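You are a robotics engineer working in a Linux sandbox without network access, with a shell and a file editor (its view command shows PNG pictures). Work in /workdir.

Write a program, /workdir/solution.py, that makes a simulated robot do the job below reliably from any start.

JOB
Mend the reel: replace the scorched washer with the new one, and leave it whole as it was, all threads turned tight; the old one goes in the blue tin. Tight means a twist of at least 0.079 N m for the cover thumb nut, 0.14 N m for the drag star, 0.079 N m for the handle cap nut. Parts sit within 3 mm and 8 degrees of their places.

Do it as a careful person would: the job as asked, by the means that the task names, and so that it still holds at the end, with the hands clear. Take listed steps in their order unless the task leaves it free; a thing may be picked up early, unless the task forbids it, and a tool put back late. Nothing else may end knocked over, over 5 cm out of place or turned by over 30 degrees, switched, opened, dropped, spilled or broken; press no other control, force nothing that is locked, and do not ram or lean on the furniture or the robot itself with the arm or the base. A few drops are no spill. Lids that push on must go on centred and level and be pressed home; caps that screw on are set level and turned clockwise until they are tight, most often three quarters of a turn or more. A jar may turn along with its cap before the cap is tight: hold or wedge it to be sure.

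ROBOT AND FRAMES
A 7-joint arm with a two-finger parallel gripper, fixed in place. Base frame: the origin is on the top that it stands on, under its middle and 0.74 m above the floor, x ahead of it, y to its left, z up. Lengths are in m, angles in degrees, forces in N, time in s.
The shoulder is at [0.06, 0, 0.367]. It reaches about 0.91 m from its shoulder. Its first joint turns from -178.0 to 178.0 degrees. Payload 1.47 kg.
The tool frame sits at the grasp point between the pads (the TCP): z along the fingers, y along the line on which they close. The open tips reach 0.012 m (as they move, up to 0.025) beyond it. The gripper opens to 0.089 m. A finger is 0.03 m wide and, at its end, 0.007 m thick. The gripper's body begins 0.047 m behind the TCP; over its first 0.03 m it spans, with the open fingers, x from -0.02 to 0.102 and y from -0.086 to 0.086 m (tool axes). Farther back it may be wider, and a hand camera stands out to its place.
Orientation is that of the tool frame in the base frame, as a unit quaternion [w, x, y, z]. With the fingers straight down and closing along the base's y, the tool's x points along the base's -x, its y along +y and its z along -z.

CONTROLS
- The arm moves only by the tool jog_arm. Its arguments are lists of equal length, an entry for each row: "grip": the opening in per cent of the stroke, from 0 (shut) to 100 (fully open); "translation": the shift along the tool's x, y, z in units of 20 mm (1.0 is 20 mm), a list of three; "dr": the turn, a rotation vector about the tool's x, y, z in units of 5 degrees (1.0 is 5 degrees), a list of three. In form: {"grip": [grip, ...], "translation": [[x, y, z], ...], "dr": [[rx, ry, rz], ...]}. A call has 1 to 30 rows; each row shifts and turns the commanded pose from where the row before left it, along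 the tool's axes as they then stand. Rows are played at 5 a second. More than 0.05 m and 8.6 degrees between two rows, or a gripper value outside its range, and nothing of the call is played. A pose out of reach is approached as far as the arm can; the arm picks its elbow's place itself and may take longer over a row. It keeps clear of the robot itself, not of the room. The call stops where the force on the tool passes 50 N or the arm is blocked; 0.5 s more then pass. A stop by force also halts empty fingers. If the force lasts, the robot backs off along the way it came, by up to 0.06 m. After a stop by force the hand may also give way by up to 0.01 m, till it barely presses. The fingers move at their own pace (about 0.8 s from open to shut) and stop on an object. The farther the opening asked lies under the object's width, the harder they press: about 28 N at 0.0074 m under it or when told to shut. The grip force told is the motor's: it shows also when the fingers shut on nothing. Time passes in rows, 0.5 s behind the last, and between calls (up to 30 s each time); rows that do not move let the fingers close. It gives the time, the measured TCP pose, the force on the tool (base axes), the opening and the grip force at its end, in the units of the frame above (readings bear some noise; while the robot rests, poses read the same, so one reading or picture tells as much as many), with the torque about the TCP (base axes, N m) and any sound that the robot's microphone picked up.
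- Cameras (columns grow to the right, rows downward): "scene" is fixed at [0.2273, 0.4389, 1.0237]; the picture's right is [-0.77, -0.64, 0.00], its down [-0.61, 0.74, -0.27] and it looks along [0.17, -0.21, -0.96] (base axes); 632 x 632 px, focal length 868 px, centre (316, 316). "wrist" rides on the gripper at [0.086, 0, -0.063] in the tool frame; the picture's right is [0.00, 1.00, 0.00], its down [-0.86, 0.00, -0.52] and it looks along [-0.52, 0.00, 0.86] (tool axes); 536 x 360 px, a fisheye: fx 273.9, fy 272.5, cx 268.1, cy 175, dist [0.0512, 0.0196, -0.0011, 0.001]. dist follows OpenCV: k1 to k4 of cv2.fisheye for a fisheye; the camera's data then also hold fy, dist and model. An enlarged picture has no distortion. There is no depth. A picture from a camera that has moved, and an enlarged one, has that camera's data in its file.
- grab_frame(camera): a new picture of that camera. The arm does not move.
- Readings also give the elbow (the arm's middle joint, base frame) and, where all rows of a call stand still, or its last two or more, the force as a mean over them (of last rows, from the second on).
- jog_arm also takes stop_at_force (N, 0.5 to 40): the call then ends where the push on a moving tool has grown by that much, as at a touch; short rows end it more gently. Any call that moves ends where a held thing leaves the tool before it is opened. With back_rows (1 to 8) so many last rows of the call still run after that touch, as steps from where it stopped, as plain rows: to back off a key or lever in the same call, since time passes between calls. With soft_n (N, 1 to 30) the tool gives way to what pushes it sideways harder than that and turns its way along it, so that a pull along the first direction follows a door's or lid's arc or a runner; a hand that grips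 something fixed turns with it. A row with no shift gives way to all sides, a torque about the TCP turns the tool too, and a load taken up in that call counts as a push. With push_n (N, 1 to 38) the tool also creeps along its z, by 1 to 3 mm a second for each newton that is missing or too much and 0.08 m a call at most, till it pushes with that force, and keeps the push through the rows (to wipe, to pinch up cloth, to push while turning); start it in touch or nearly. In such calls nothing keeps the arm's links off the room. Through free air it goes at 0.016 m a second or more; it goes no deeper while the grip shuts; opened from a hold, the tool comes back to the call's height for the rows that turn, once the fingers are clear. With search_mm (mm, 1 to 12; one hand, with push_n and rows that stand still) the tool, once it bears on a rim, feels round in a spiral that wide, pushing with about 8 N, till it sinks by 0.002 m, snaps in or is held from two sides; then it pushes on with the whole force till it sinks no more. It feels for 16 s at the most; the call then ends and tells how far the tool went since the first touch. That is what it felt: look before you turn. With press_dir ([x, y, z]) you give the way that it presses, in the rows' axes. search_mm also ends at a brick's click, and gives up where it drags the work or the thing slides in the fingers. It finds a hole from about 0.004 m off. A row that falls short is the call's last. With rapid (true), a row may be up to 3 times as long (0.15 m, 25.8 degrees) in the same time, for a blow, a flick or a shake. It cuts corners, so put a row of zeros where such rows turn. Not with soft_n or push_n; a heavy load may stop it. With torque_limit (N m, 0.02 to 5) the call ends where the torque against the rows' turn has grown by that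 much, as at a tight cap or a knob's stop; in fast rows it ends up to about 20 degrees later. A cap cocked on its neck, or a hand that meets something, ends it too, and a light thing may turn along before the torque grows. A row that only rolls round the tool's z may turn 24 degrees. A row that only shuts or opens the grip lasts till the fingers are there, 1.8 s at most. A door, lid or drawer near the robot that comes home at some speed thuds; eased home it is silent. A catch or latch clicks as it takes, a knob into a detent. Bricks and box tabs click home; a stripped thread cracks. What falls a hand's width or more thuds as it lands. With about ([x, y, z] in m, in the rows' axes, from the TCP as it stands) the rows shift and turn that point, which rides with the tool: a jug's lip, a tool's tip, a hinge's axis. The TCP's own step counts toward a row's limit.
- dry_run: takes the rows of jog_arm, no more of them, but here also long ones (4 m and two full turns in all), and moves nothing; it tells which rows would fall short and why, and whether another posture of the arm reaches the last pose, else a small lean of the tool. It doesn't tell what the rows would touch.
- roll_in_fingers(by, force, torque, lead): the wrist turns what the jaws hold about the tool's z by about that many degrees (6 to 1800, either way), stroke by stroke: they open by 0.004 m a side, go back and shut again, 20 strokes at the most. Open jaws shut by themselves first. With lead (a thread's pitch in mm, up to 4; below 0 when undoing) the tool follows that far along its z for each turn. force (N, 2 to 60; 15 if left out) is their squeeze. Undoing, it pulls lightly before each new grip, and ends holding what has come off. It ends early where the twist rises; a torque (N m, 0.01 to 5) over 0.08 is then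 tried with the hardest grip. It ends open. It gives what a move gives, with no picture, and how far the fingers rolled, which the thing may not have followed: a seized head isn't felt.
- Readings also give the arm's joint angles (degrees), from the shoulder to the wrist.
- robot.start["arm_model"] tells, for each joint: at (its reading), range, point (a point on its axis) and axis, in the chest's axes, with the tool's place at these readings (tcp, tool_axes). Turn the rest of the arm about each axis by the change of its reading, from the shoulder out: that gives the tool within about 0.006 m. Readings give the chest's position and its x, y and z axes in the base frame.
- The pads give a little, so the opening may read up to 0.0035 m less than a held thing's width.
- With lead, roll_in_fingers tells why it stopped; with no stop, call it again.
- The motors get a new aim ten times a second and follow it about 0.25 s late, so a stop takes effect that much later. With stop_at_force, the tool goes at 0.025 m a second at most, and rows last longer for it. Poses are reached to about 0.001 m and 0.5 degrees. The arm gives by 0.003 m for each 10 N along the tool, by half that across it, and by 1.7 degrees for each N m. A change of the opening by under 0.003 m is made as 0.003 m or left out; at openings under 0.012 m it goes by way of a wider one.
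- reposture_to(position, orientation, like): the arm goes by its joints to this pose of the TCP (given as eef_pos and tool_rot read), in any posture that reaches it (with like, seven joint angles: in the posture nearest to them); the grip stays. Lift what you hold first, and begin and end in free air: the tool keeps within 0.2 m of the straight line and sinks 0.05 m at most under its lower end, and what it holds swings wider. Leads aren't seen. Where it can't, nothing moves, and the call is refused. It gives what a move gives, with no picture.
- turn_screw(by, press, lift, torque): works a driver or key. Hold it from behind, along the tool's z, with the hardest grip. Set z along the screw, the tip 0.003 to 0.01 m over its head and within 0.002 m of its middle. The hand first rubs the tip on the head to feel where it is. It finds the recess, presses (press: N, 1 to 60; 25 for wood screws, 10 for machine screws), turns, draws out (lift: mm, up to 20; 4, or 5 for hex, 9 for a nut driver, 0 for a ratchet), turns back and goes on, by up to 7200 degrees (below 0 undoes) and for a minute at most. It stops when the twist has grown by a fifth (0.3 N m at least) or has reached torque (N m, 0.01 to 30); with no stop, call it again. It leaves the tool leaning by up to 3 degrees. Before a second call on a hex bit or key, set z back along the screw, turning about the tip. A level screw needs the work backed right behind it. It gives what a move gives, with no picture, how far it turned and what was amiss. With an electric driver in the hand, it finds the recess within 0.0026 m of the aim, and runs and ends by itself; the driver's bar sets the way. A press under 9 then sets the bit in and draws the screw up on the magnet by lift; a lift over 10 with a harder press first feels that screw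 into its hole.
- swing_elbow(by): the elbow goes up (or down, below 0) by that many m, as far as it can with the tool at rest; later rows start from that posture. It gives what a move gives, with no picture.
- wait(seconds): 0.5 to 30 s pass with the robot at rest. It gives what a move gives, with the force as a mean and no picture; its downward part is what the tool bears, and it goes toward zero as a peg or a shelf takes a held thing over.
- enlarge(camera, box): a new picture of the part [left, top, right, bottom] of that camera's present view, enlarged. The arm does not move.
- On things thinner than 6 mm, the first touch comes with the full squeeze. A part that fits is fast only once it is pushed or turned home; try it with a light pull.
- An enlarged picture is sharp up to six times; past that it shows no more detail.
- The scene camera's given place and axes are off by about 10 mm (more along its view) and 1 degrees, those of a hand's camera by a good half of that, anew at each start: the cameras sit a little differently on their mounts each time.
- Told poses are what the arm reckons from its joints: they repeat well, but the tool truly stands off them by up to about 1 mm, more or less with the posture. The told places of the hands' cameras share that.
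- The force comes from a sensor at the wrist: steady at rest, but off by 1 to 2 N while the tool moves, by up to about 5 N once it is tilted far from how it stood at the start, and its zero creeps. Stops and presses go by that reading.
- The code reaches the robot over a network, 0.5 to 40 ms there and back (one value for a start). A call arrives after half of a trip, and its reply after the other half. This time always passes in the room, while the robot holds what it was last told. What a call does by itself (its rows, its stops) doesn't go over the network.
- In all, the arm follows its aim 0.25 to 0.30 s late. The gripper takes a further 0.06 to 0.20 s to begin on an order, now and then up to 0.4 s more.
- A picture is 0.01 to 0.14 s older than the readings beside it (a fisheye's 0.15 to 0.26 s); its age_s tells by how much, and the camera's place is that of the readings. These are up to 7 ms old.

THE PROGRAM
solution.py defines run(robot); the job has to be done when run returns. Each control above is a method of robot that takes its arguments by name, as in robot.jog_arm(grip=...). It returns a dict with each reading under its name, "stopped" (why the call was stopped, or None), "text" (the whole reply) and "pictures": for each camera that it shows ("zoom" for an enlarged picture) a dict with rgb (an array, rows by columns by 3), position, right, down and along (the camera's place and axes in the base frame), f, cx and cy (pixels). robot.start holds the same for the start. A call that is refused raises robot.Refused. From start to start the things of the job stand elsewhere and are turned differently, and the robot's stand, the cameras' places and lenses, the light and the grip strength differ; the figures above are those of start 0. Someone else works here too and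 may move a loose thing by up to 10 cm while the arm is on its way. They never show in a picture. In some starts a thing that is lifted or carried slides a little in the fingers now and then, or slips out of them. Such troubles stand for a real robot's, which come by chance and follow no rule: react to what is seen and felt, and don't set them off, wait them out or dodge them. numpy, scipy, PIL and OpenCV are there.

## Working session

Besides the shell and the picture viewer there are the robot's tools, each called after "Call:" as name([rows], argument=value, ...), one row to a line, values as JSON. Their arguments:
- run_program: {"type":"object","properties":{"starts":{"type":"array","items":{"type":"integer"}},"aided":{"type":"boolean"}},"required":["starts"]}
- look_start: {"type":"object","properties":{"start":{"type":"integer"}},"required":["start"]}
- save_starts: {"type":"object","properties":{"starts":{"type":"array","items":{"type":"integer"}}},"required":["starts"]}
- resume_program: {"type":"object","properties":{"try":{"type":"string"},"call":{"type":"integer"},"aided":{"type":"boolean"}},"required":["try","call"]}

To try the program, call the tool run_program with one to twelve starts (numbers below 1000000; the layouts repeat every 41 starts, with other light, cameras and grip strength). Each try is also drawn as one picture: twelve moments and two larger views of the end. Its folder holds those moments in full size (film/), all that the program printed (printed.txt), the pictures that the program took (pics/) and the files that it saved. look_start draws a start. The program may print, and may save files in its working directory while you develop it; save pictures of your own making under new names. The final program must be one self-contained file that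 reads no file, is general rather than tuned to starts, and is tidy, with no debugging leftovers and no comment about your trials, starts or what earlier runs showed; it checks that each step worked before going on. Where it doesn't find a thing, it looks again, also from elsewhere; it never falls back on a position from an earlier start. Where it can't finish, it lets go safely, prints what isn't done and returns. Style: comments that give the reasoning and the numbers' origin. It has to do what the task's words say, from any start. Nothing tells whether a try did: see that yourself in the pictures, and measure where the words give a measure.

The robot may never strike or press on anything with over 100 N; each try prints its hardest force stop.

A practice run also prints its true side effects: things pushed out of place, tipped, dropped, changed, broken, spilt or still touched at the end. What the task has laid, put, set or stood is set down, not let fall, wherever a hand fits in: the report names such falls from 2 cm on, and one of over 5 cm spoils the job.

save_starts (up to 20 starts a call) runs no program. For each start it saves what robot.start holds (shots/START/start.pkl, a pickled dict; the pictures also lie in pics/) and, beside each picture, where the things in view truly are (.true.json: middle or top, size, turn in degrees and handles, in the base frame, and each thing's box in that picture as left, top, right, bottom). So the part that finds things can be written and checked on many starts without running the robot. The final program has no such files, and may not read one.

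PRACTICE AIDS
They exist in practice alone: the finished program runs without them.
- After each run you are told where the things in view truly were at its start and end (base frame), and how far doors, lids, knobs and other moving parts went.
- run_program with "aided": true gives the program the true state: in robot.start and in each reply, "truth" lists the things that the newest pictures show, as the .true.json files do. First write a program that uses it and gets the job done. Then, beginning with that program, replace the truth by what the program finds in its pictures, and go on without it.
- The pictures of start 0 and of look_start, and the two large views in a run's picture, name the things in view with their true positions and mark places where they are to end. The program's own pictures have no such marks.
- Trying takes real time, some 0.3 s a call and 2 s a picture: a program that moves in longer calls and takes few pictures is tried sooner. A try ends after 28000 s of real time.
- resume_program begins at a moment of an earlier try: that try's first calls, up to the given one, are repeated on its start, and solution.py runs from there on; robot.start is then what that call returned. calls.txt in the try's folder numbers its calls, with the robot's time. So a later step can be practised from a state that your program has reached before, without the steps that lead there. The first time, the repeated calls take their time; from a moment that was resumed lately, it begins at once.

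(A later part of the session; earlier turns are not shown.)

```bash
cd /workdir; cat dev/parts/50_find*; sed -n 1,215p dev/parts/60_hold.py
```

```text
    def reel_shape(self, without=None):
        """What can be seen of the reel as it now is. The star's turn and what lies deep are left out."""
        shape = Shape() if self.cover in self.mounted else Shape() + OPEN_FRAME
        for part in self.mounted:
            if part is self.star and part is not without:
                shape.block(disc(28, 27), 126, 134 + 1000 * part.rise)
            elif part is not self.sleeve and part is not without:
                shape += part.shape.at(part.on_post)
        for post in (SHAFT, *STUDS):
            shape += TIP.at(post)
        return shape.block(disc(4, 27), 94, 138).block(disc(2.5, 27), 138, 151)

    def see_reel(self):
        """The reel sits loose in its cleats: it shifts by a few mm and turns while it is worked on."""
        shape = self.reel_shape()
        for turn in (0, 60, -45):
            view = self.look(within(self.reel, mm(5, 0, 110)), 0.07, 0.19, turn=turn)
            _, pose = search(view, shape, self.reel, 0.008, 0.0005, np.arange(-21, 21.1, 1.5))[0]
            pose, fit = refine([view], shape, pose)
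            note(f"reel {_:.2f} {fit:.2f} {relative(self.reel, pose) * [1e3, 1e3, 1e3, 1]}")
            if fit > 0.35:
                self.reel = pose
                return True
        return False

    # -- finding the parts -----------------------------------------------------------------------

    @staticmethod
    def extent(shape, pose):
        """The middle of a shape's edges, and how far they reach from there."""
        points = shape.at(pose).points
        middle = (points.min(0) + points.max(0)) / 2
        return middle, np.linalg.norm(points - middle, axis=1).max()

    @staticmethod
    def turns(period, step):
        """The turns at which to try a shape whose own is known to 12 degrees; a star's never is."""
        return (0,) if not period else np.arange(-30, 30, step) if period == 60 else np.arange(-12, 12.1, step)

    def pinpoint(self, shape, pose, period=0, reach=0.003, others=()):
        """A close look from straight above, where an error in height hardly counts."""
        middle, radius = self.extent(shape, pose)
        radius += reach + 0.003
        view = self.look(middle, radius, max(0.125, 3 * radius))
        others = [*others, *self.finger_blocks()]
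        _, found = search(view, shape, pose, reach, max(0.00015, radius / 150), self.turns(period, 1.5), others)[0]
        found, fit = refine([view], shape, found, (0, 1, 3) if period else (0, 1), 0.0006, others)
        note(f"  pinpoint {_:.2f} {fit:.2f} {relative(pose, found) * [1e3, 1e3, 1e3, 1]}")
        return found, fit, view

    def on_reel(self, part):
        """Where a part sits on its post, or None: its height from the side, the rest from above."""
        if not self.see_reel():
            return None
        seat, length = within(self.reel, part.seat), part.post[2] - part.seat[2]
        others = self.reel_shape(part).at(self.reel).blocks
        middle, radius = self.extent(part.shape, seat)
        side = self.look(middle + [0, 0, length / 2], radius + 0.3 * length + 0.005, max(0.14, 2.5 * radius), 35)
        score, pose = max((search(side, part.shape, seat + [0, 0, rise, 0], 0.001, max(0.00025, radius / 80),
                                  self.turns(part.period, 3), others)[0] for rise in np.arange(0, length, 0.002)),
                          key=lambda found: found[0])
        pose, _, above = self.pinpoint(part.shape, pose, part.period, others=others)
        pose, fit = refine([above, side], part.shape, pose, (0, 1, 2, 3) if part.period else (0, 1, 2), 0.0008, others)
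        note(f"  on reel {score:.2f} {fit:.2f} {relative(seat, pose) * [1e3, 1e3, 1e3, 1]}")
        if fit < 0.45 or np.linalg.norm(pose[:2] - seat[:2]) > 0.003:
            return None
        part.rise = max(0.0, pose[2] - seat[2])
        return pose

    def ground(self, pose):
        """The height of what a thing stands on there: the board, or else the table."""
        return BOARD if on_board(relative(self.board, pose), -0.003) else 0.0

    def seek(self, thing, around, reach, heights):
        """Searches from several sides for a thing that stands at one of the heights."""
        _, radius = self.extent(thing.shape, around)
        turns = np.arange(0, thing.period or 1, 4)
        for turn, slant in ((0, 25), (75, 22), (-60, 22), (0, 42)):
            view = self.look(np.r_[around[:2], BOARD], reach + radius, 0.3, slant, turn)
            view.ignore(self.obstacles(thing))
            found = [guess for z in heights for guess in search(view, thing.shape, np.r_[around[:2], z, around[3]], reach,
                                                                max(0.0006, radius / 40), turns, keep=3)
                     if z in (PEG, self.ground(guess[1]))]
            for score, pose in sorted(found, key=lambda guess: -guess[0])[:3]:
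                note(f"seek {thing.name} {score:.2f} {relative(self.board, pose)}")
                if score > 0.35 and radius_of(pose) < FAR + 0.03:
                    pose, fit, _ = self.pinpoint(thing.shape, pose, thing.period, 0.006)
                    if fit > 0.45:
                        return pose
        raise Trouble(f"the {thing.name} was not found")

    def locate(self, thing):
        """Looks where a thing was left, then round about: it may have been moved by 0.1 m."""
        if thing is self.tin or not thing.astray:
            pose, fit, _ = self.pinpoint(thing.shape, thing.pose, thing.period, 0.006)
            if fit > 0.45:
                thing.pose = pose
                return
        if thing is self.tin:
            thing.pose = self.seek(thing, thing.pose, 0.13, (BOARD, 0))
        else:
            self.recover(thing)

    def survey_board(self):
        """The new washer and the tin stand between the reel and the robot."""
        if self.tin.pose is None:
            self.tin.pose = self.seek(self.tin, within(self.board, mm(220, -90, 0)), 0.17, (BOARD, 0))
        self.new.pose = self.seek(self.new, within(self.board, mm(170, -80, 0)), 0.13, (PEG, BOARD))
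        self.peg.pose = self.new.pose * [1, 1, 0, 1] + [0, 0, BOARD, 0]
    # -- holding ---------------------------------------------------------------------------------

    def grip_point(self, part, pose, yaw):
        # The cap nut is held 4 mm towards the camera, so that the fingers miss the counterweight.
        pos = pose[:3] - about_z(yaw)[:, 0] * (0.004 if part is self.cap else 0)
        return pos + [0, 0, part.tips + tip_reach(part.span)]

    def between_fingers(self, thing, pose):
        """Looks from where the hand is. Returns how far the thing is from pose, in the hand's axes."""
        middle, radius = self.extent(thing.shape, pose)
        view = self.zoom(middle, radius + 0.008)
        hand, half = np.r_[self.arm.measured()[0], self.arm.yaw], 500 * self.arm.width
        fingers = Shape()
        for side in (-1, 1):
            fingers.block([(x, side * y) for x in (-15, 15) for y in (half, half + 12)], -1000 * tip_reach(self.arm.width), 40)
        others = fingers.at(hand).blocks
        _, found = search(view, thing.shape, pose, 0.006, 0.0003, range(-6, 7, 2) if thing.period else (0,), others)[0]
        free = (0, 1, 3) if thing.period else (0, 1)
        found, fit = refine([view], thing.shape, found, free, 0.0006, others)
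        tilted, fit2 = refine([view], thing.shape, np.r_[found, 0, 0], (*free, 2, 4), 0.0006, others)
        off = np.r_[about_z(-hand[3]) @ (found - pose)[:3], wrap(found[3] - pose[3]), tilted[4]]
        note(f"  between {_:.2f} {fit:.2f} {off * [1e3, 1e3, 1e3, 1, 1]} | {fit2:.2f} {about_z(-hand[3]) @ (tilted[:3] - pose[:3]) * 1e3}")
        return off if fit > 0.3 else np.full(5, np.inf)

    def grasp(self, part, pose, yaw):
        arm, pos = self.arm, self.grip_point(part, pose, yaw)
        # Of the handle, only the counterweight (22 mm) comes near the fingers.
        above = pos[2] - part.tips + 0.006 + (0.022 if part is self.handle else part.shape.points[:, 2].max())
        self.travel(np.r_[pos[:2], above], yaw, part.wide)
        part.astray = part not in self.mounted
        if part.astray and np.hypot(*self.between_fingers(part, pose)[:2]) > 0.003:
            raise Trouble(f"the {part.name} is no longer where it was")
        # The force reading wavers while the arm moves, so only a second stop counts.
        if all(self.feel_to(pos[2], 3, 0.003) and arm.pos[2] > pos[2] + 0.0015 for _ in range(2)):
            raise Trouble(f"the fingers met something beside the {part.name}")
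        self.must(arm.move(opening=0))
        show(self, "grasp")
        if abs(arm.width - part.span) > 0.0025:
            arm.move(opening=part.wide)
            raise Trouble(f"the fingers did not close on the {part.name}")
        # The jaws centre it sideways, and square it if it isn't round.
        self.held, part.pose, part.astray = part, None, False
        self.hold = relative(np.r_[arm.measured()[0], yaw], pose) * [1, 0, 1, 1]
        if part is not self.cover:
            self.hold[3] = 180 * round(self.hold[3] / 180) if part is self.handle else 180

    def release(self):
        part, self.held = self.held, None
        self.must(self.arm.move(opening=self.arm.width + 0.009 if part.astray else part.wide))
        self.must(self.arm.move(dz=0.02, step=0.005))

    def tcp_for(self, pose, yaw):
        """Where the TCP has to be for the held part's foot to be at pose."""
        pos = pose[:3] - about_z(yaw) @ self.hold[:3]
        return pose[:3] - self.arm.axes(pos, yaw) @ (self.hold[:3] * [1, -1, -1])

    def foot(self):
        return self.arm.measured()[0][2] + self.hold[2]

    def pick_up(self, part, usual):
        """Takes a loose part, with the hand as near the usual yaw as the things round it allow."""
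        self.locate(part)
        step = {self.star: 60, self.handle: 180}.get(part, 15)
        first = usual + (wrap(part.pose[3] - usual, step) if part.period else 0)
        yaws = [yaw for yaw in first + np.arange(-360, 361, step) if abs(yaw - self.facing) <= 150]
        hand = hand_skin(part.span, part.wide)
        for margin in (0.008, 0.004):
            terrain = self.terrain(margin, part)
            for yaw in sorted(yaws, key=lambda yaw: abs(yaw - usual)):
                pos = self.grip_point(part, part.pose, yaw)
                if terrain.lowest(pos[None], hand @ about_z(yaw).T)[0] < pos[2] and self.arm.reaches(pos, yaw):
                    self.grasp(part, part.pose, yaw)
                    return
        self.recover(part, cramped=True)
        raise Trouble(f"the {part.name} had to be moved to make room for the fingers")

    # -- laying down -----------------------------------------------------------------------------

    def free_place(self, part, hold, turn, opening, margin, kept=(), later=None):
        """Where the TCP has to be for a part to rest on the board, with room for it and for the hand.

        turn is the hand's yaw and pitch; later is a pitch at which it must be able to come back.
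        Returns None if there is no such place in easy reach."""
        rot = attitude(np.r_[0, 0, 0, turn])
        load = skin(part.bulk.at(hold).blocks) @ rot.T
        cloud = np.r_[hand_skin(part.span, opening) @ rot.T, load]
        middle, height = (load.min(0) + load.max(0))[:2] / 2, BOARD - cloud[:, 2].min()
        if later:
            hand = (hand_skin(part.span, opening) + [0, 0, tip_reach(part.span)]) @ attitude([0, 0, 0, turn[0], later]).T
            cloud = np.r_[cloud, hand + [*middle, cloud[:, 2].min() - hand[:, 2].min()]]
        outline = (load[ConvexHull(load[:, :2]).vertices, :2] - middle) @ about_z(self.board[3])[:2, :2]
        grid = np.array(list(product(np.arange(*BOARD_X, 0.006), np.arange(*BOARD_Y, 0.006))))
        grid = grid[on_board(grid[:, None] + outline, 0.011 + margin).all(1)]
        spots = grid @ about_z(self.board[3])[:2, :2].T + self.board[:2]
        spots = spots[(radius_of(spots) > NEAR + 0.005) & (radius_of(spots) < FAR - 0.03)]
        spots = spots[self.terrain(margin, more=[*self.blocked, *kept]).lowest(spots - middle, cloud) < height + 0.0002]
        if not len(spots):
            return None
        # Best are near places, reached without crossing the reel, from which a shift by 0.1 m
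        # doesn't take a part out of reach.
        way, reach = spots - within(self.reel, part.post)[:2], radius_of(spots)
        cost = np.linalg.norm(way, axis=1) - unit(way) @ (about_z(self.reel[3]) @ part.post[:3])[:2] \
            + np.abs(reach - np.clip(reach, NEAR + 0.02, FAR - 0.1))
        return np.r_[spots[np.argmin(cost)] - middle, height]

    def kept_free(self):
        """Blocks on the room that is kept free: round the cleats, round the new washer, and for the cover."""
        kept = Shape().block(disc(90), 0, 34).at(self.board).blocks
        kept += [] if self.new.pose is None else Shape().block(disc(36), -12, -2).at(self.new.pose).blocks
        if self.cover in self.mounted:
            place = self.free_place(self.cover, mm(0, 0, -50), [self.facing], self.cover.wide, 0.009, kept)
            kept += [] if place is None else Shape().block(disc(58), 0, 10).at(np.r_[place[:2], BOARD, 0]).blocks
        return kept

    def set_down(self, pose, yaw):
        """Lowers the held part till it bears, and lets go; False if it met something too early."""
        pos = self.tcp_for(pose, yaw)
        self.travel(pos + [0, 0, 0.04], yaw)
        self.feel_to(pos[2] + 0.008, 3, 0.005)
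        for _ in range(4):
            touched = self.feel_to(pos[2] - 0.004, 2)
            show(self, f"set {touched} {(self.foot() - pose[2]) * 1e3:.1f}")
            if self.foot() < pose[2] + 0.002:
                break
        # A part that has slid in the fingers hangs lower, but by less than the 12 mm that they hold.
        if self.foot() > pose[2] + 0.012:
            return False
        self.held.pose = pose
        self.release()
        return True

    def lay_down(self):
        """Lays the held part on the board, turned as it sits on the reel if the wrist can do that."""
        part = self.held
        usual = self.facing + np.clip(wrap(180 - self.hold[3]), -120, 120) if part.period == 360 else self.arm.yaw
        kept = self.kept_free()
        for yaw, kept in [(usual, kept)] * 2 + [(usual, []), (self.facing, []), (self.facing + 90, [])]:
            place = self.free_place(part, self.hold, [yaw], part.wide, 0.009, kept)
            if place is not None:
                pose = np.r_[within(np.r_[place, yaw], self.hold)[:2], BOARD, yaw + self.hold[3]]
                note(f"place {part.name} {relative(self.board, pose)}")
                if self.set_down(pose, yaw):
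                    return
                self.blocked += Shape().block(disc(40), 0, 40).at(pose).blocks
        raise Trouble(f"the {part.name} could not be laid down")

    # -- threads ---------------------------------------------------------------------------------

    def sweep(self, part):
        """The yaws between which the hand works a thread, and the angle from flat to flat.

        The camera stays off the leaflet's side; at the cap nut the fingers stay off the counterweight."""
        low, high = (-36, 36) if part is self.cap else (-60, 120)
        return self.facing + low, self.facing + high, 60 if part is self.star else 36

    def arc(self, axis, end, opening, lead=0.0, pace=23.0):
        """Goals that turn the hand about an upright axis, rising by lead for each turn to the left."""
        start, z = self.arm.yaw, self.arm.pos[2]
        yaws = np.linspace(start, end, max(1, int(np.ceil(abs(end - start) / pace))) + 1)[1:]
        return [(np.r_[self.tcp_for(axis, yaw)[:2], z + lead * (yaw - start) / 360], yaw, opening) for yaw in yaws]

    def regrip(self, axis, yaw):
        part, back = self.held, self.arc(axis, yaw, self.held.wide)
        stopped = self.arm.follow([(self.arm.pos, self.arm.yaw, part.wide), *back, (back[-1][0], yaw, 0)])
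        self.must(stopped)

    def comes_free(self, slack):
        """Pulls lightly, a mm at a time: the reel would tilt at about 4 N."""
        arm, start = self.arm, self.arm.pos.copy()
        for rise in (0.001, 0.002, 0.003, 0.004, 0.005):
            self.must(arm.follow([(start + [0, 0, rise], arm.yaw, arm.opening)] * 3))
            note(f"  pull {rise} {slack - arm.force[2]:.1f}")
            if slack - arm.force[2] > 2.0:
                self.must(arm.move(start))
                return False
        return True

    def unscrew(self, part, pose):
        """Turns the part left, stroke by stroke, till it is off its thread and hangs in the fingers."""
        arm = self.arm
        start, end, _ = self.sweep(part)
        for _ in range(int(12 * 360 / (end - start))):
            if self.held:
                self.regrip(pose, start + shift)
            else:
                shift = wrap(pose[3] - start, part.period) if part.period else 0
                self.settle()
                slack = arm.force
                self.grasp(part, pose, start + shift)
                if part.rise > THREAD - 1.5 * PITCH and self.comes_free(slack[2]):
                    return
            # Once it is loose it turns freely; if it binds, more than 0.1 N m would take the reel along.
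            loose = part.rise > 3 * PITCH
            binds = self.feel(self.arc(pose, end + shift, 0, PITCH, 23 if part.rise > 0.0004 else 12),
                              torque_limit=0.1 if loose else 0.6)
            part.rise += PITCH * (arm.yaw - start - shift) / 360
            show(self, f"undo {part.rise * 1e3:.1f} {binds}")
            if not binds and part.rise > THREAD - 0.6 * PITCH and self.comes_free(slack[2]):
                return
            # A tight thread turns the reel along at first, and the hand then drags it sideways.
            if binds or np.hypot(*(arm.force - slack)[:2]) > 4.5 and part.rise < THREAD - PITCH:
                self.release()
                pose = self.seen_on_reel(part)
        raise Trouble(f"the {part.name} does not come off")

    def screw_on(self, part, seat):
        """Starts the thread, runs the part down and turns it tight."""
        arm = self.arm
        end, start, flat = self.sweep(part)
        slack = arm.force[2]
        self.feel_down(seat, seat[2] + THREAD + 0.0015)
        for _ in range(3):
            self.must(arm.move(dz=-0.001))
            turned = 0
            while turned < 140:
```

```bash
cd /workdir; sed -n 215,420p dev/parts/60_hold.py
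```

```text
            while turned < 140:
                if arm.yaw < start - 1:
                    self.regrip(seat, start)
                self.feel(self.arc(seat, end, 0, PITCH, 12), torque_limit=part.tight)
                turned += start - end
            show(self, "started")
            if not self.comes_free(slack):
                break
            self.must(arm.follow(self.arc(seat, start, 0)))
            self.feel_down(seat, seat[2] + THREAD + 0.0015)
        else:
            raise Trouble(f"the thread of the {part.name} does not take")
        self.mounted.append(part)
        seated = False
        while turned < 9 * 360:
            self.regrip(seat, arm.yaw + flat * np.floor((start - arm.yaw + 1) / flat))
            before = arm.yaw
            # A stop comes a quarter of a second late, so the last turn before the seat is slow.
            goals = self.arc(seat, end, 0, PITCH, 3 if seated else 23 if turned < 4.9 * 360 else 6)[:30]
            # If the fingers slip before that twist, a quarter less is still over what is asked.
            stopped = self.feel(goals, torque_limit=part.tight * (1 if turned < 7 * 360 else 0.75))
            turned += before - arm.yaw
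            show(self, f"do {turned / 360:.2f} {stopped}")
            # It is tight once the twist is met again at once, from a fresh grip.
            if seated and stopped and before - arm.yaw < 15:
                return
            seated = stopped
        raise Trouble(f"the {part.name} does not get tight")

    # -- taking apart ----------------------------------------------------------------------------

    def seen_on_reel(self, part):
        pose = self.on_reel(part)
        if pose is None:
            raise Trouble(f"the {part.name} is not on its post")
        return pose

    def lift_off(self):
        """Draws the held part off its post; if it jams, it is left there."""
        part = self.held
        clear = max(part.post[2] + 0.007 - self.hold[2], self.arm.pos[2])
        jammed = all(self.feel_to(clear, 4, 0.003) for _ in range(4))
        show(self, f"lifted {jammed}")
        if part in self.mounted:
            self.mounted.remove(part)
        if jammed:
            self.mounted.append(part)
            self.must(self.arm.move(dz=-0.002))
            self.release()
            raise Trouble(f"the {part.name} jams on its post")

    def take_off(self, part):
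        pose = self.seen_on_reel(part)
        if part.tight:
            self.unscrew(part, pose)
        else:
            self.grasp(part, pose, self.facing + (wrap(pose[3] + 180 - self.facing) if part.period else 0))
        self.lift_off()

    def remove(self, part):
        if part in self.mounted:
            self.take_off(part)
            self.lay_down()
        self.locate(part)

    def in_tin(self):
        """True if the old washer lies inside the tin, whose floor is 96 by 76 mm."""
        self.locate(self.tin)
        # So near the robot the camera can't get right over the tin, and has to look between the fingers.
        self.must(self.arm.move(opening=Arm.STROKE))
        pose, fit, _ = self.pinpoint(WASHER, self.tin.pose + [0, 0, TIN_FLOOR, 0], reach=0.032)
        if fit > 0.4 and (np.abs(relative(self.tin.pose, pose)[:2]) < [0.034, 0.024]).all():
            self.old.pose = pose
            return True
        return False

    def place_in_tin(self):
        """Where on the tin's floor to lay the washer, and the hand's yaw for it.

        The middle is best. But the robot's base plate may be in the hand's way, and a tin that
        juts out over the board's edge must be loaded on the side that is borne."""
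        straight = self.facing + wrap(self.tin.pose[3] - self.facing, 180)
        # The open fingers need 33 mm to either side, the washer 18 mm.
        options = [(straight, x, 0) for x in (0, -10, 10, -20, 20)]
        options += [(straight + turn, x, y) for turn in (90, -90) for x in (0, -10, 10) for y in (0, -12, 12)
                    if abs(straight + turn - self.facing) < 135]
        for margin, self.arm.near in ((0.01, NEAR), (0.01, NEAR + 0.06), (-1, NEAR), (-1, NEAR + 0.06)):
            for yaw, x, y in options:
                floor = within(self.tin.pose, mm(x, y, 1000 * TIN_FLOOR))
                if on_board(relative(self.board, floor), margin) and self.arm.reaches(self.tcp_for(floor, yaw), yaw):
                    return floor, yaw
        raise Trouble("the tin is out of reach")

    def discard(self, part):
        if part not in self.mounted and self.in_tin():
            return
        self.locate(self.tin)
        if part in self.mounted:
            self.take_off(part)
        else:
            self.pick_up(part, self.facing)
        for _ in range(3):
            floor, yaw = self.place_in_tin()
            note(f"tin place {relative(self.tin.pose, floor)} {yaw - self.facing:.0f} {self.arm.near}")
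            self.travel(self.tcp_for(floor, yaw) + [0, 0, 0.045], yaw)
            if np.hypot(*self.between_fingers(self.tin, self.tin.pose)[:2]) < 0.004 and self.set_down(floor, yaw):
                break
            self.locate(self.tin)
        self.arm.near = NEAR
        if self.held or not self.in_tin():
            raise Trouble(f"the {part.name} did not get into the tin")

    # -- putting together ------------------------------------------------------------------------

    def seat_of(self, part):
        """Where a part's foot has to go, from the reel as a whole and a close look at its post's tip."""
        if not self.see_reel():
            raise Trouble("the reel is not as it should be")
        post, seat = within(self.reel, part.post), within(self.reel, part.seat)
        tip, fit, _ = self.pinpoint(TIP, post, reach=0.002)
        return seat + (tip - post) * (0.7 if fit > 0.4 and np.linalg.norm(tip - post) < 0.0015 else 0)

    def held_offset(self):
        """How far the held part is seen to be from where the arm's readings put it, in the hand's axes.

        Those are off by up to 1 mm, differently at each yaw, and a nut finds its stud only from 0.7 mm."""
        off = self.between_fingers(self.held, within(np.r_[self.arm.measured()[0], self.arm.yaw], self.hold))
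        if (np.abs(off) > [0.0028, 0.0028, 1, 3, 6]).any():
            raise Trouble(f"the {self.held.name} has slid in the fingers")
        return off[:4]

    def aim_at(self, seat, yaw, off):
        """The TCP's place and the yaw that put the held part, seen with that offset, on seat."""
        yaw -= off[3] if self.held.period == 360 else 0
        return self.tcp_for(seat, yaw) - about_z(yaw) @ off[:3], yaw

    def feel_down(self, seat, depth):
        """Lowers the held part on its post till it bears below depth.

        Where it catches, it is first aimed anew by a look at it, then nudged about."""
        arm, part = self.arm, self.held
        nudges = [(0.001 * np.cos(a), 0.001 * np.sin(a), 0) for a in np.radians([0, 180, 90, 270, 45, 225, 135, 315])]
        if part.period == 360:
            # A degree moves the cover's holes by 0.8 mm; the handle's square needs more.
            nudges[2:2] = [(0, 0, turn * (1 if part is self.cover else 2.5)) for turn in (1, -1, 2, -2)]
        left = None
        for attempt in range(30):
            before = self.foot()
            self.feel_to(part.seat[2] - self.hold[2] - 0.003, 2.5 if part.tight else 4 if attempt else 3,
                         0.0005 if before < depth + 0.008 else 0.001)
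            show(self, "down")
            if self.foot() < depth:
                return
            if before - self.foot() > 0.003 or not attempt:
                left = None      # it may have been a false stop: first go on straight
                continue
            if left is None:
                aim, yaw = self.aim_at(seat, seat[3] - self.hold[3] if part.period == 360 else arm.yaw, self.held_offset())
                yaw, left = arm.yaw + wrap(yaw - arm.yaw), [(0, 0, 0), *nudges]
            if not left:
                break
            x, y, turn = left.pop(0)
            self.must(arm.move(dz=0.0015))
            self.must(arm.move(np.r_[aim[:2] + [x, y], arm.pos[2]], yaw + turn))
        raise Trouble(f"the {part.name} catches on its post")

    def seated(self, part):
        """Within half the 3 mm and 8 degrees allowed; the star's height is seen less surely."""
        pose = self.on_reel(part)
        return pose is not None and part.rise < (0.0025 if part is self.star else 0.0015) \
            and (part.period != 360 or abs(wrap(pose[3] - self.reel[3])) < 4)

    def install(self, part):
        if part in self.mounted:
            if not part.tight and self.seated(part):
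                return
            self.remove(part)
        seat = self.seat_of(part)
        yaw = self.sweep(part)[1] if part.tight else self.facing
        self.pick_up(part, yaw)
        if part.period == 360:
            yaw += wrap(seat[3] - self.hold[3] - yaw)
            if abs(yaw - self.facing) > 45:
                raise Trouble(f"the {part.name} has to be laid down the right way round first")
        off = self.held_offset()
        self.must(self.arm.move(dz=0.012, step=0.004))
        self.travel(*self.aim_at(np.r_[seat[:2], part.post[2] + 0.003], yaw, off))
        show(self, "over")
        if part.tight:
            self.screw_on(part, seat)
        else:
            # The cover's lip may catch 2 mm early; let go there, it centres itself.
            self.feel_down(seat, seat[2] + (0.0028 if part is self.cover else 0.0015))
            self.mounted.append(part)
        part.rise = 0.0
        self.release()
        if not self.seated(part):
            raise Trouble(f"the {part.name} is not down on its seat")
```

```bash
cd /workdir; cat dev/parts/65* dev/parts/68* dev/parts/70*
```

```text
    # -- parts that have fallen --------------------------------------------------------------------

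    def look_round(self, point, radius, height, slants, skip=0):
        """A view of a point at each of the slants, from the sides from which the reel hides it least."""
        x, y, _, _ = relative(self.reel, np.r_[point, 0])
        away = np.degrees(np.arctan2(-y, -x)) if np.hypot(x, y) > 0.01 else 0
        turns, views = bearing_of(point) - self.facing + np.arange(-135, 136, 45), []
        for turn in sorted(turns, key=lambda turn: abs(wrap(turn - away)))[skip:]:
            try:
                views.append(self.look(point, radius, height, slants[len(views)], turn))
            except Trouble:
                note("  look failed")
                self.hover(self.reel)
            if len(views) == len(slants):
                return views
        raise Trouble("the camera can't be brought there")

    def gap_under(self, corners, others):
        """How far the lowest of a part's corners is over the ground, or over the thing that it lies on."""
        middle = corners.mean(0)
        tops = [other[:, 2].max() for other in others]
        floors = [top for other, top in zip(others, tops) if depth_in(other, np.r_[middle[:2], top][None])[0] > -0.002]
        return min(corners[:, 2].min() - np.array([self.ground(np.r_[middle, 0]), *floors]), key=abs)

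    def possible(self, part, put, gap, views):
        """Rules out a lie that floats, reaches into the reel, or has the wrong colour."""
        if gap < -0.02 or gap > 0.005 and all(depth_in(corners, put.points).max() < -0.003 for corners in self.obstacles(part)):
            return False
        cores = np.array([corners.mean(0) for corners in put.blocks])
        room = np.array([depth_in(corners, core[None])[0] / 2 for corners, core in zip(put.blocks, cores)])
        if any(np.mean(depth_in(corners, put.points) > 0.001) > 0.25 or (depth_in(corners, cores) > -room).any()
               for corners in self.reel_blocks()):
            return False
        # The nuts differ in colour alone: brass has under half as much blue as red, steel has more.
        red, _, blue = np.exp(np.median([view.sample((put.points + cores[0])[None] / 2) for view in views], axis=(0, 1, 2))) - 25
        note(f"      colour {blue / red:.2f}")
        return part.body is not NUT_BODY or (blue < 0.5 * red) == (part is self.cap)

    def examine(self, part, spot, again=True):
        """How a part lies near that spot on the ground, from three close looks, and how sure that is."""
        body, middle = part.body, spot + [0, 0, 0.025 if part is self.cover else 0.01]
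        reach, cell = 0.013 + 0.15 * body.radius, max(0.0004, body.radius / 60)
        views = self.look_round(middle, body.radius + reach, max(0.13, 3 * body.radius), (None, 28, 28))
        for view in views:
            view.ignore(self.loose_blocks(part))
        others = [corners for corners in self.obstacles(part) if np.linalg.norm(corners.mean(0) - spot) < 0.15]
        lies = body.lies + np.r_[spot, 0, 0, 0]
        scores, places = zip(*(search_lies(view, body.shape, lies, middle, reach, cell) for view in views))
        scores, best, sure, lie = np.mean(scores, axis=0), 0, 0, None
        for index in body.likeliest(scores):
            shift = meeting(np.array([view.eye for view in views]), np.array(places)[:, index]) - middle
            pose = lies[index] + np.r_[shift, 0, 0, 0]
            # The lies are 15 degrees apart: at the cover's rim that is 14 mm.
            for width in (0.012, 0.008, 0.004) * (part is self.cover) + (0.002, 0.001):
                pose, _ = refine(views, body.shape, pose, range(6), width, others if width < 0.003 else ())
            # The arm's small errors differ from look to look, so each is judged by itself.
            fit = np.mean([refine([view], body.shape, pose, (0, 1), 0.0018, others)[1] for view in views])
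            put = body.shape.at(pose)
            gap = self.gap_under(np.concatenate(put.blocks), others)
            # The true lie fits well, rests on something, and explains many edges.
            edges = sum(put.seen(view, others).sum() for view in views)
            worth = fit + 0.5 * scores[index] - 20 * min(abs(gap), 0.004) + 0.15 * np.log(edges + 1)
            note(f"    lie {scores[index]:.2f} {fit:.2f} {worth:.2f} tilt {tilt_of(pose):.0f} gap {gap * 1e3:.1f}")
            if fit > 0.42 and worth > best and self.possible(part, put, gap, views):
                best, sure = worth, fit + scores[index] - 20 * min(abs(gap), 0.007)
                # Its height is seen less surely than it is known from what it rests on.
                lie = pose - [0, 0, gap if abs(gap) < 0.003 else 0, 0, 0, 0]
        if lie is None:
            return 0, None
        # A part at the edge of the searched area is easily seen wrong.
        if again and np.linalg.norm(body.middle_at(lie)[:2] - spot[:2]) > 0.5 * reach:
            return self.examine(part, np.r_[body.middle_at(lie)[:2], spot[2]], again=False)
        if not body.period:
            x, y, _ = attitude(lie)[:, 2]
            lie[3:] = np.degrees(np.arctan2(x, -y)), 0, tilt_of(lie)
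        return sure, lie

    def comb(self, part, side, count):
        """Spots where a lost part may lie: first where it was set down, then square by square round there."""
        if part.pose[2] == BOARD:
            yield part.pose[:3]
        body, last = part.body, relative(self.board, part.pose[:4])[:2]
        squares = sorted(product(range(-4, 5), range(-3, 3)), key=lambda square: np.linalg.norm(0.09 * np.array(square) - last))
        for x, y in squares[:count]:
            middle = within(self.board, mm(90 * x, 90 * y, 0))[:3]
            if radius_of(middle) > FAR + 0.06:
                continue
            corners = np.array(list(product((x - 0.6, x + 0.6), (y - 0.6, y + 0.6)))) * 0.09
            heights = set(np.where(on_board(corners, 0), BOARD, 0))
            if part is self.cover and max(abs(x), abs(y)) <= 1:
                heights |= {0.04, 0.062, 0.084}      # it is large enough to hang on the reel at any height
            elif not x and not y:
                heights = {0.106 if self.cover in self.mounted else 0.084}
            radius = 0.065 + 0.8 * body.radius
            view, = self.look_round(middle + [0, 0, max(heights)], radius, 2.6 * radius, [None], side)
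            view.ignore(self.finger_blocks() + self.loose_blocks(part))
            if part is not self.cover:
                view.ignore([corners for corners in self.reel_blocks() if corners[:, 2].max() > max(heights) + 0.003])
            guesses = []
            for z in heights:
                lies = body.lies + np.r_[middle[:2], z, 0, 0, 0]
                scores, places = search_lies(view, body.shape, lies, middle + [0, 0, z + 0.01], 0.055, max(0.0007, body.radius / 40))
                guesses += [(score, place - [0, 0, 0.01]) for score, place in zip(scores, places)]
            tried = []
            for score, spot in sorted(guesses, key=lambda guess: -guess[0]):
                if score > 0.28 and len(tried) < 2 and all(np.linalg.norm(spot[:2] - other) > body.radius for other in tried):
                    tried.append(spot[:2])
                    note(f"  comb {part.name} {x},{y} {score:.2f} {relative(self.board, np.r_[spot, 0])[:3] * 1e3}")
                    yield spot

    def find_lost(self, part):
        """A part in plain view scores over 0.95. A doubtful find counts only if there is no better one."""
        best, lie = 0.8, None
        for side, count in enumerate((22, 22, 54)):
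            for spot in self.comb(part, side, count):
                sure, pose = self.examine(part, spot)
                note(f"  sure {sure:.2f}")
                if sure > 0.95:
                    return pose
                if sure > best:
                    best, lie = sure, pose
            if lie is not None:
                return lie
        raise Hopeless(f"the {part.name} is nowhere to be seen")

    @staticmethod
    def best_release(body, corners, span, slant, pad):
        """The hand's pitch for letting go of a part that would be upright at the pitch slant.

        corners are the part's, from its grip; pad is where that lies in the hand. Returns a cost too.
        A finger's corner may reach the board first, and the part then falls the rest."""
        pitch = np.arange(PITCHES[0], PITCHES[1] + 1, 2)
        tilt = np.abs(wrap(pitch - slant, 360 / body.ends))

        def under(points, angle):
            return (np.outer(np.cos(np.radians(angle)), points[:, 2]) - np.outer(np.sin(np.radians(angle)), points[:, 0])).min(1)

        hand = np.concatenate(hand_blocks(span, span + 0.008))
        fall = np.maximum(0, under(pad[None], pitch) + under(corners, pitch - slant) - under(hand, pitch))
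        rests = np.abs(tilt[:, None] - np.abs(body.rests)).min(1) < 8
        cost = np.where(tilt <= body.rights, 25 * tilt / body.rights, np.where(rests, 100 + 1.5 * tilt, np.inf)) \
            + np.where(fall < 0.011, 2500 * fall, np.inf) + 0.05 * np.abs(pitch)
        return cost.min(), pitch[np.argmin(cost)]

    @staticmethod
    def grips_on(body, pose):
        """Ways to close the jaws on a part: the point between them, the width there, the hand's axes,
        and for a proper grip the hand's yaw and pitch in the part's axes.

        If there is no room for a proper grip, any lump of the part will do to bring it into the open."""
        rot = attitude(pose)
        for grip in body.grips:
            for turn in product(grip.yaws, range(-180, 180, 5)):
                yield pose[:3] + rot @ grip.middle / 1000, grip.span / 1000, rot @ attitude([0, 0, 0, *turn]), turn
        for corners, turn in product(body.shape.at(pose).blocks, product(range(0, 360, 10), range(-45, 31, 15))):
            axes = attitude([0, 0, 0, *turn])
            span = round(np.ptp(corners @ axes[:, 1]), 3)
            if span < 0.04:
                yield (corners.min(0) + corners.max(0)) / 2, span, axes, None

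    def ways_to_take(self, part, pose):
        """Hand poses for taking a part as it lies, best first, with the width and the pitch for letting go.

        The hand pitches about the line between its pads, and that turns the part upright."""
        body, ways = part.body, []
        terrains = [(self.terrain(margin, part), cost) for margin, cost in ((0.007, 0), (0.003, 12), (0.001, 35))]
        for middle, span, axes, turn in self.grips_on(body, pose):
            if axes[2, 2] < 0.45:
                continue
            yaw, pitch, roll = Rotation.from_matrix(axes).as_euler("ZYX", degrees=True)
            aside = wrap(yaw - bearing_of(middle))
            if not PITCHES[0] < pitch < PITCHES[1] or abs(roll) > 46 or abs(aside) > 143:
                continue
            # The part may be up to 13 mm aside on the pads, and 1.5 to 8 mm up from their tips.
            pads = np.array(list(product((-13, -11, -8, -4, 0, 4, 8, 11, 13), [0], (1.5, 2.5, 5, 8)))) / 1000
            bites = np.minimum(0.015 - np.abs(pads[:, 0]), pads[:, 2])
            pads[:, 2] -= tip_reach(span)
            spots, cloud = middle - pads @ axes.T, hand_skin(span, span + 0.008) @ axes.T
            costs = np.min([np.where(terrain.lowest(spots, cloud) < spots[:, 2] - 0.0006, cost, np.inf)
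                            for terrain, cost in terrains], axis=0)
            costs += 5000 * np.maximum(0, 0.005 - bites) + 0.3 * abs(roll) + 0.1 * abs(pitch) + 0.02 * abs(aside)
            costs += 100 * sum(np.trace(axes.T @ other) > 2.7 for other in self.in_vain)
            for spot, pad, cost in zip(spots, pads, costs):
                if cost < np.inf:
                    more, release = 400 + 2000 * span, pitch
                    if turn:
                        corners = (body.corners - (middle - pose[:3]) @ attitude(pose)) @ about_z(turn[0])
                        more, release = self.best_release(body, corners, span, turn[1], pad)
                    ways.append((cost + more, np.r_[spot, bearing_of(middle) + aside, pitch, roll], span, release))
        # Each attitude is offered once, and only if the hand misses the rest of the part.
        own, offered = body.shape.at(pose).blocks, set()
        for cost, hand, span, release in sorted(ways, key=lambda way: way[0]):
            if cost < np.inf and tuple(hand[3:]) not in offered and len(offered) < 100:
                cloud = hand_skin(span, span + 0.008) @ attitude(hand).T + hand[:3]
                cloud = cloud[np.linalg.norm(cloud - pose[:3], axis=1) < 2 * body.radius]
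                if all((depth_in(corners, cloud) < 0.0012).all() for corners in own):
                    offered.add(tuple(hand[3:]))
                    note(f"  way {cost:.0f} {np.r_[hand[3] - self.facing, hand[4:]]} span {span} release {release:.0f}")
                    yield hand, span, release

    def fetch(self, part, pose):
        """Takes a part as it lies and lifts it; returns the pitch at which to let it go."""
        arm = self.arm
        for hand, span, release in self.ways_to_take(part, pose):
            if arm.reaches(hand[:3], hand[3], hand[4:]):
                break
        else:
            raise Trouble(f"the {part.name} lies where the hand can't get at it")
        self.in_vain.append(attitude(hand))
        # The hand comes down in the plane of its pads.
        closing = attitude(hand)[:, 1]
        up = unit(np.array([0, 0, 1]) - closing[2] * closing)
        start = hand[:3] + up * (0.012 + 1.2 * min(part.body.radius, 0.025))
        self.travel(np.r_[start[:2], max(start[2] + 0.04, self.clear_height([start], [hand[3]], span + 0.008))], hand[3], span + 0.008)
        self.tilt_to(hand[4:])
        for goal, step in ((start, 0.005), (hand[:3], 0.002)):
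            if all(self.feel([(goal, arm.yaw, arm.opening)], step=step, stop_at_force=3)
                   and arm.pos[2] > goal[2] + 0.002 for _ in range(2)):
                raise Trouble(f"the fingers met something beside the {part.name}")
        self.must(arm.move(opening=0))
        show(self, "fetch")
        if not max(0.004, span - 0.01) < arm.width < span + 0.003:
            arm.move(opening=span + 0.008)
            raise Trouble(f"the fingers did not close on the {part.name}")
        turn = Rotation.from_matrix(attitude(hand).T @ attitude(pose)).as_euler("ZYX", degrees=True)
        self.held, self.hold, part.pose = part, np.r_[(pose[:3] - arm.pos) @ attitude(hand), turn], None
        if all(self.feel([(start, arm.yaw, 0)], step=0.003, stop_at_force=4) for _ in range(4)):
            part.pose = pose
            self.release()
            raise Trouble(f"the {part.name} is stuck")
        self.tilt_to((0, 0))
        self.in_vain.clear()
        return release

    def stand_up(self, pitch):
        """Sets the held part down in the open, with the hand at that pitch."""
        arm, part, kept = self.arm, self.held, self.kept_free()
        yaws = sorted(self.facing + np.arange(-150, 151, 30), key=lambda yaw: abs(yaw - arm.yaw))
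        # A part that isn't upright yet must be taken again, from the side to which its top leans.
        x, _, z = attitude([0, 0, 0, 0, pitch]) @ attitude(self.hold)[:, 2]
        later = None if abs(wrap(np.degrees(np.arccos(z)), 360 / part.body.ends)) <= part.body.rights + 1 else 44 if x > 0 else -56
        for later, (margin, kept), yaw in product((later, None), ((0.025, kept), (0.025, []), (0.01, [])), yaws):
            place = self.free_place(part, self.hold, [yaw, pitch], arm.width + 0.009, margin, kept, later)
            # A tilted hand runs into the joints' stops if the wrist is close to the robot.
            if place is not None and all(radius_of(place - 0.25 * fingers_down(yaw, tilt)[:, 2]) > NEAR + 0.06
                                         and arm.reaches(place, yaw, (tilt, 0)) for tilt in {pitch, later or pitch}):
                break
        else:
            raise Trouble(f"there is no room to stand the {part.name} up")
        # Should the arm fail to get down there, another place is taken the next time.
        self.blocked += Shape().block(disc(30), 0, 30).at(np.r_[place[:2], BOARD, 0]).blocks
        note(f"  stand {margin} {yaw - self.facing:.0f} {pitch} {later} {relative(self.board, np.r_[place, 0])[:3] * 1e3}")
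        self.travel(np.r_[place[:2], max(place[2] + 0.04, self.clear_height([place], [yaw], 0))], yaw)
        self.tilt_to((pitch, 0))
        self.feel_to(place[2] + 0.006, 3, 0.005)
        for _ in range(3):
            if not self.feel_to(place[2] - 0.003, 2) or arm.pos[2] < place[2] + 0.002:
                break
        show(self, f"stood {(arm.pos[2] - place[2]) * 1e3:.1f}")
        spot = place + attitude([0, 0, 0, yaw, pitch]) @ (self.hold[:3] + attitude(self.hold) @ part.body.middle)
        part.pose = np.r_[spot[:2], BOARD, 0]
        self.blocked.pop()
        self.release()
        self.hover(self.reel)

    def recover(self, part, cramped=False):
        """Finds a part that has fallen or was moved, and leaves it upright on the board."""
        part.astray = True
        if np.linalg.norm(part.pose[:2] - self.reel[:2]) < 0.1 and part.pose[2] > part.seat[2]:
            last, part.pose = part.pose, None
            self.mounted.append(part)
            if self.on_reel(part) is not None:
                part.astray = False
                raise Trouble(f"the {part.name} fell back on its post")
            self.mounted.remove(part)
            part.pose = last
        for _ in range(6):
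            self.free_hand()
            self.must(self.arm.move(opening=Arm.STROKE))
            pose = self.find_lost(part)
            middle = part.body.middle_at(pose)
            part.pose, tilt = np.r_[middle[:2], BOARD, 0], abs(wrap(tilt_of(pose), 360 / part.body.ends))
            found(self, part, pose)
            if tilt < 5 and abs(middle[2] - part.body.middle[2] - BOARD) < 0.0025 and not cramped:
                upright = np.r_[(pose[:3] if part.period else middle)[:2], BOARD, pose[3]]
                part.pose, part.astray = self.seek(part, upright, 0.01, (BOARD,)) if part is self.cover else upright, False
                return
            self.leaflet = max(self.leaflet, relative(self.board, part.pose)[1] + 0.02)
            self.stand_up(self.fetch(part, pose))
            cramped = False
        raise Trouble(f"the {part.name} could not be set upright")
    # -- the whole -------------------------------------------------------------------------------

    def let_down(self):
        """The last resort: lowers what is held, right where it is, till it bears, and lets go."""
        arm = self.arm
        if self.held:
            arm.move(np.r_[arm.pos[:2], 0], step=0.005, stop_at_force=3)
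            arm.move(opening=arm.width + 0.009)
            self.rise(0.25)

    def free_hand(self):
        """Leaves a held part on its thread, or else lays it on the board, and rises clear."""
        arm = self.arm
        arm.near = NEAR
        if self.held in self.mounted:
            self.release()
        elif self.held and self.held.astray:
            self.hover(self.reel)
            self.stand_up(0)
        elif self.held:
            if np.linalg.norm(arm.pos[:2] - self.reel[:2]) < 0.05:
                self.lift_off()
            self.lay_down()
        self.rise(0.25)
        if any(arm.tilt):
            self.hover(self.reel)

    def persist(self, step, *parts):
        """Each step starts from whatever state it finds, so after a trouble it is simply done again."""
        for attempt in range(10):
            try:
                if attempt:
                    self.free_hand()
                step(*parts)
                return
            except (Trouble, self.robot.Refused) as trouble:
                print(f"{trouble}")
                troubled(self, trouble)
        raise Hopeless("that was the tenth try")

    def steps(self):
        return [("find the reel", self.find_reel), ("find the new washer and the tin", self.survey_board),
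                *((f"take off the {part.name}", self.remove, part) for part in self.stack[::-1]),
                ("put the scorched washer in the tin", self.discard, self.old),
                *((f"put on the {part.name}", self.install, part) for part in (self.new, *self.stack)),
                ("make sure that the scorched washer is in the tin", self.discard, self.old)]
def run(robot):
    job = Job(robot)
    steps = job.steps()
    while steps:
        name, step, *parts = steps[0]
        try:
            job.persist(step, *parts)
        except Hopeless as reason:
            print(f"Could not {name}: {reason}")
            # The reel can be built up even if the old washer is lost; the last step looks for it again.
            if step != job.discard or job.old in job.mounted or len(steps) == 1:
                break
        steps.pop(0)
    try:
        job.persist(job.free_hand)
    except Hopeless:
        job.let_down()
    print("Not done: " + "; ".join(step[0] for step in steps) if steps else "The reel is mended.")
```

```bash
cd /workdir; for s in 70 71 72 73 74; do echo "== $s"; grep -h "place " runs/041_start$s/printed.txt | cut -c1-110; done; cat tmp/sub.py; cat tmp/mk.py; cat dev/debug.py dev/r1.py
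```

```text
== 70
== 71
== 72
== 73
== 74
P='/workdir/dev/parts/'
import glob
def F(n): return glob.glob(P+n+'*')[0]
def sub(n,a,b):
    f=F(n); t=open(f).read(); assert t.count(a)==1,(f,a,t.count(a)); open(f,'w').write(t.replace(a,b))
def between(n,a,z,b):
    """replace from a up to (not including) z"""
    f=F(n); t=open(f).read(); assert t.count(a)==1,(f,a,t.count(a)); i=t.index(a); j=t.index(z,i+1) if z else len(t); open(f,'w').write(t[:i]+b+t[j:])
import sys,glob,base64,py_compile
def source():
    out=''
    for f in sorted(glob.glob('/workdir/dev/parts/*.py')):
        t=open(f).read().rstrip('\n')+'\n'
        out+=('\n' if t.startswith('    ') else '\n\n' if out else '')+t
    return out
if __name__=='__main__':
    src=source()+'\n\n'+open('/workdir/dev/debug.py').read()
    if len(sys.argv)>2: src+='STATE=%r\n'%base64.b64encode(open(sys.argv[2],'rb').read())
    src+=open(sys.argv[1]).read()
    open('/workdir/solution.py','w').write(src); py_compile.compile('/workdir/solution.py',doraise=True)
np.set_printoptions(precision=3, suppress=True, linewidth=200)
import pickle, base64, traceback
def note(text):
    with open('log.txt','a') as f: f.write(text+'\n')
def guarded(f):
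    def run(robot):
        try: f(robot)
        except Exception as e: note(traceback.format_exc()); print('FAILED',repr(e)[:200])
    return run
_calls=[0]; _cap=[2600]
def show(job,tag=''):
    a=job.arm; r=a.now; p,R=a.measured(); T=about_z(-job.reel[3]); d=T@(p-job.reel[:3])*1e3; F=T@a.force; e=T@(p-a.pos)*1e3
    skip=('t','eef_pos','tool_rot','ft_force','wrist_torque','width','finger_force','joint angles','elbow','chest position','chest axes',"joints allow a turn about the tool's z of",'mean force')
    extra=[l for l in r['text'].split('\n') if l.split(':')[0] not in skip and 'asked' not in l]
    foot=f" foot={job.foot()*1e3:.1f}" if job.held else f" tip={(p[2]-tip_reach(a.width))*1e3:.1f}"
    note(f"  {tag} c={_calls[0]} t={r['t']:.0f} p=({d[0]:.1f},{d[1]:.1f}){foot} e=({e[0]:.1f},{e[1]:.1f},{e[2]:.1f}) yaw={wrap(yaw_of(R)-job.facing):.1f} w={a.width*1e3:.1f} F=({F[0]:.1f},{F[1]:.1f},{F[2]:.1f}) Tz={a.twist} "+' | '.join(extra)[:90])
_oc=Arm.call
def _call(self,name,**k):
    _calls[0]+=1
    if _calls[0]>_cap[0]: raise RuntimeError('call cap')
    r=_oc(self,name,**k)
    if 'thud' in r['text'] or 'crack' in r['text']: note(f"!! sound c={_calls[0]} "+[l for l in r['text'].split('\n') if 'thud' in l or 'crack' in l][0])
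    return r
Arm.call=_call
_or=Arm.reaches
def _reaches(self,*a,**k):
    _calls[0]+=1; return _or(self,*a,**k)
Arm.reaches=_reaches
def dropped(job,part):
    show(job,f"!! DROP {part.name} at {relative(job.board,part.pose)}"); save(job,f'drop{_calls[0]}')
def troubled(job,t):
    if job.reel is not None: show(job,f"!! TROUBLE {t}")
    else: note(f"!! TROUBLE {t}")
    save(job,f'c{_calls[0]}')
def save(job,tag):
    d=dict(job.__dict__); d.pop('robot'); a=d.pop('arm'); d['_arm']={k:v for k,v in a.__dict__.items() if k not in('robot','now')}; d['_calls']=_calls[0]
    d.pop('lens'); parts=job.things
    class P(pickle.Pickler):
        def persistent_id(s,o):
            if isinstance(o,Thing): return ('part',parts.index(o))
    d['_parts']=[{k:v for k,v in p.__dict__.items() if k in('pose','rise','astray')} for p in parts]
    for k in [k for k in d if k.startswith('view')]: d.pop(k)
    with open(f'state_{tag}.pkl','wb') as f: P(f).dump(d)
    note(f'[saved {tag} at call {_calls[0]}]')
def restore(robot,blob):
    import io
    job=Job.__new__(Job); job.robot=robot; job.arm=Arm(robot)
    st=dict(robot.start); pic=robot.grab_frame(camera='wrist')['pictures']['wrist']; st['pictures']={'wrist':pic}
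    class Fake: start=st
    f=Job(Fake); parts=f.things; job.__dict__.update({k:v for k,v in f.__dict__.items() if k not in('robot','arm')})
    class U(pickle.Unpickler):
        def persistent_load(s,i): return parts[i[1]]
    d=U(io.BytesIO(base64.b64decode(blob))).load()
    job.arm.__dict__.update(d.pop('_arm')); _calls[0]=d.pop('_calls')+1
    for p,v in zip(parts,d.pop('_parts')): p.__dict__.update(v)
    d.setdefault('in_vain',[]); d.pop('searches',0); job.__dict__.update(d); return job
def do_steps(job,first=0,last=99):
    for i,(name,*step) in list(enumerate(job.steps()))[first:last]:
        job._step=i; note(f"== {i} {name}"); job.persist(*step); job._step=i+1; save(job,f's{i+1}')
    job.free_hand(); note('DONE')
def found(job,part,pose):
    m=pose[:3]+attitude(pose)@part.body.middle
    note(f"FOUND {part.name} c={_calls[0]} {relative(job.board,np.r_[m,0])[:3]*1e3} tilt {tilt_of(pose):.0f} base {m}")
    if not any(job.arm.tilt): save(job,f'f{_calls[0]}')
@guarded
def run(robot):
    do_steps(Job(robot))
```

```bash
cd /workdir; ls runs/041_start70 | head -20; for s in 70 71 72 73 74 75; do echo "== $s"; cat runs/041_start$s/log.txt runs/041_start$s/*/log.txt 2>/dev/null | grep -h "^place " | cut -c1-110; done
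```

```text
calls.txt
film
film.png
log.txt
pics
printed.txt
solution.py
state_c602.pkl
state_f567.pkl
state_f575.pkl
state_f602.pkl
state_s1.pkl
state_s10.pkl
state_s11.pkl
state_s12.pkl
state_s13.pkl
state_s14.pkl
state_s15.pkl
state_s16.pkl
state_s17.pkl
== 70
place handle cap nut [ 0.088 -0.124  0.018 35.998]
place handle [ 0.048 -0.148  0.018  0.173]
place drag star [ -0.032  -0.136   0.018 120.06 ]
place sleeve [0.16  0.08  0.018 4.291]
place cover thumb nut [  0.064  -0.094   0.018 124.304]
place cover thumb nut [ -0.092  -0.124   0.018 124.073]
place cover [0.154 0.002 0.018 4.387]
== 71
place handle cap nut [ 0.088 -0.124  0.018 36.004]
place handle [ 0.036 -0.148  0.018  0.272]
place drag star [  0.022  -0.124   0.018 120.297]
place sleeve [0.16  0.08  0.018 5.095]
place cover thumb nut [ -0.056  -0.13    0.018 125.224]
place cover thumb nut [ -0.032  -0.154   0.018 125.448]
place cover [0.154 0.008 0.018 5.334]
place handle [-0.1   -0.132  0.018 58.93 ]
== 72
place handle cap nut [ 0.088 -0.124  0.018 35.994]
place handle [ 0.036 -0.154  0.018 -0.37 ]
place drag star [ -0.038  -0.136   0.018 119.696]
place sleeve [0.166 0.08  0.018 0.894]
place cover thumb nut [  0.046  -0.106   0.018 120.913]
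place cover thumb nut [ -0.092  -0.118   0.018 121.229]
place cover [0.154 0.002 0.018 0.563]
== 73
place handle cap nut [ 0.088 -0.124  0.018 36.041]
place handle [ 0.036 -0.154  0.018  0.143]
place drag star [ -0.032  -0.136   0.018 121.154]
place sleeve [0.166 0.08  0.018 0.082]
place cover thumb nut [  0.034  -0.112   0.018 119.675]
place cover thumb nut [ -0.092  -0.124   0.018 121.035]
place cover [0.154 0.002 0.018 0.613]
== 74
place handle cap nut [ 0.088 -0.124  0.018 35.997]
place handle [ 0.036 -0.154  0.018  0.806]
place drag star [ -0.032  -0.136   0.018 121.274]
place sleeve [0.172 0.08  0.018 7.436]
place cover thumb nut [  0.058  -0.1     0.018 127.496]
place cover thumb nut [ -0.092  -0.124   0.018 129.159]
place cover [0.154 0.002 0.018 5.191]
== 75
place handle cap nut [ 0.088 -0.124  0.018 35.968]
place handle [ 0.035 -0.154  0.018  0.492]
place drag star [ -0.038  -0.136   0.018 120.171]
place sleeve [0.16  0.08  0.018 5.48 ]
place cover thumb nut [ -0.14   -0.064   0.018 125.717]
place cover thumb nut [ -0.098  -0.118   0.018 125.699]
place cover [0.154 0.008 0.018 5.51 ]
```

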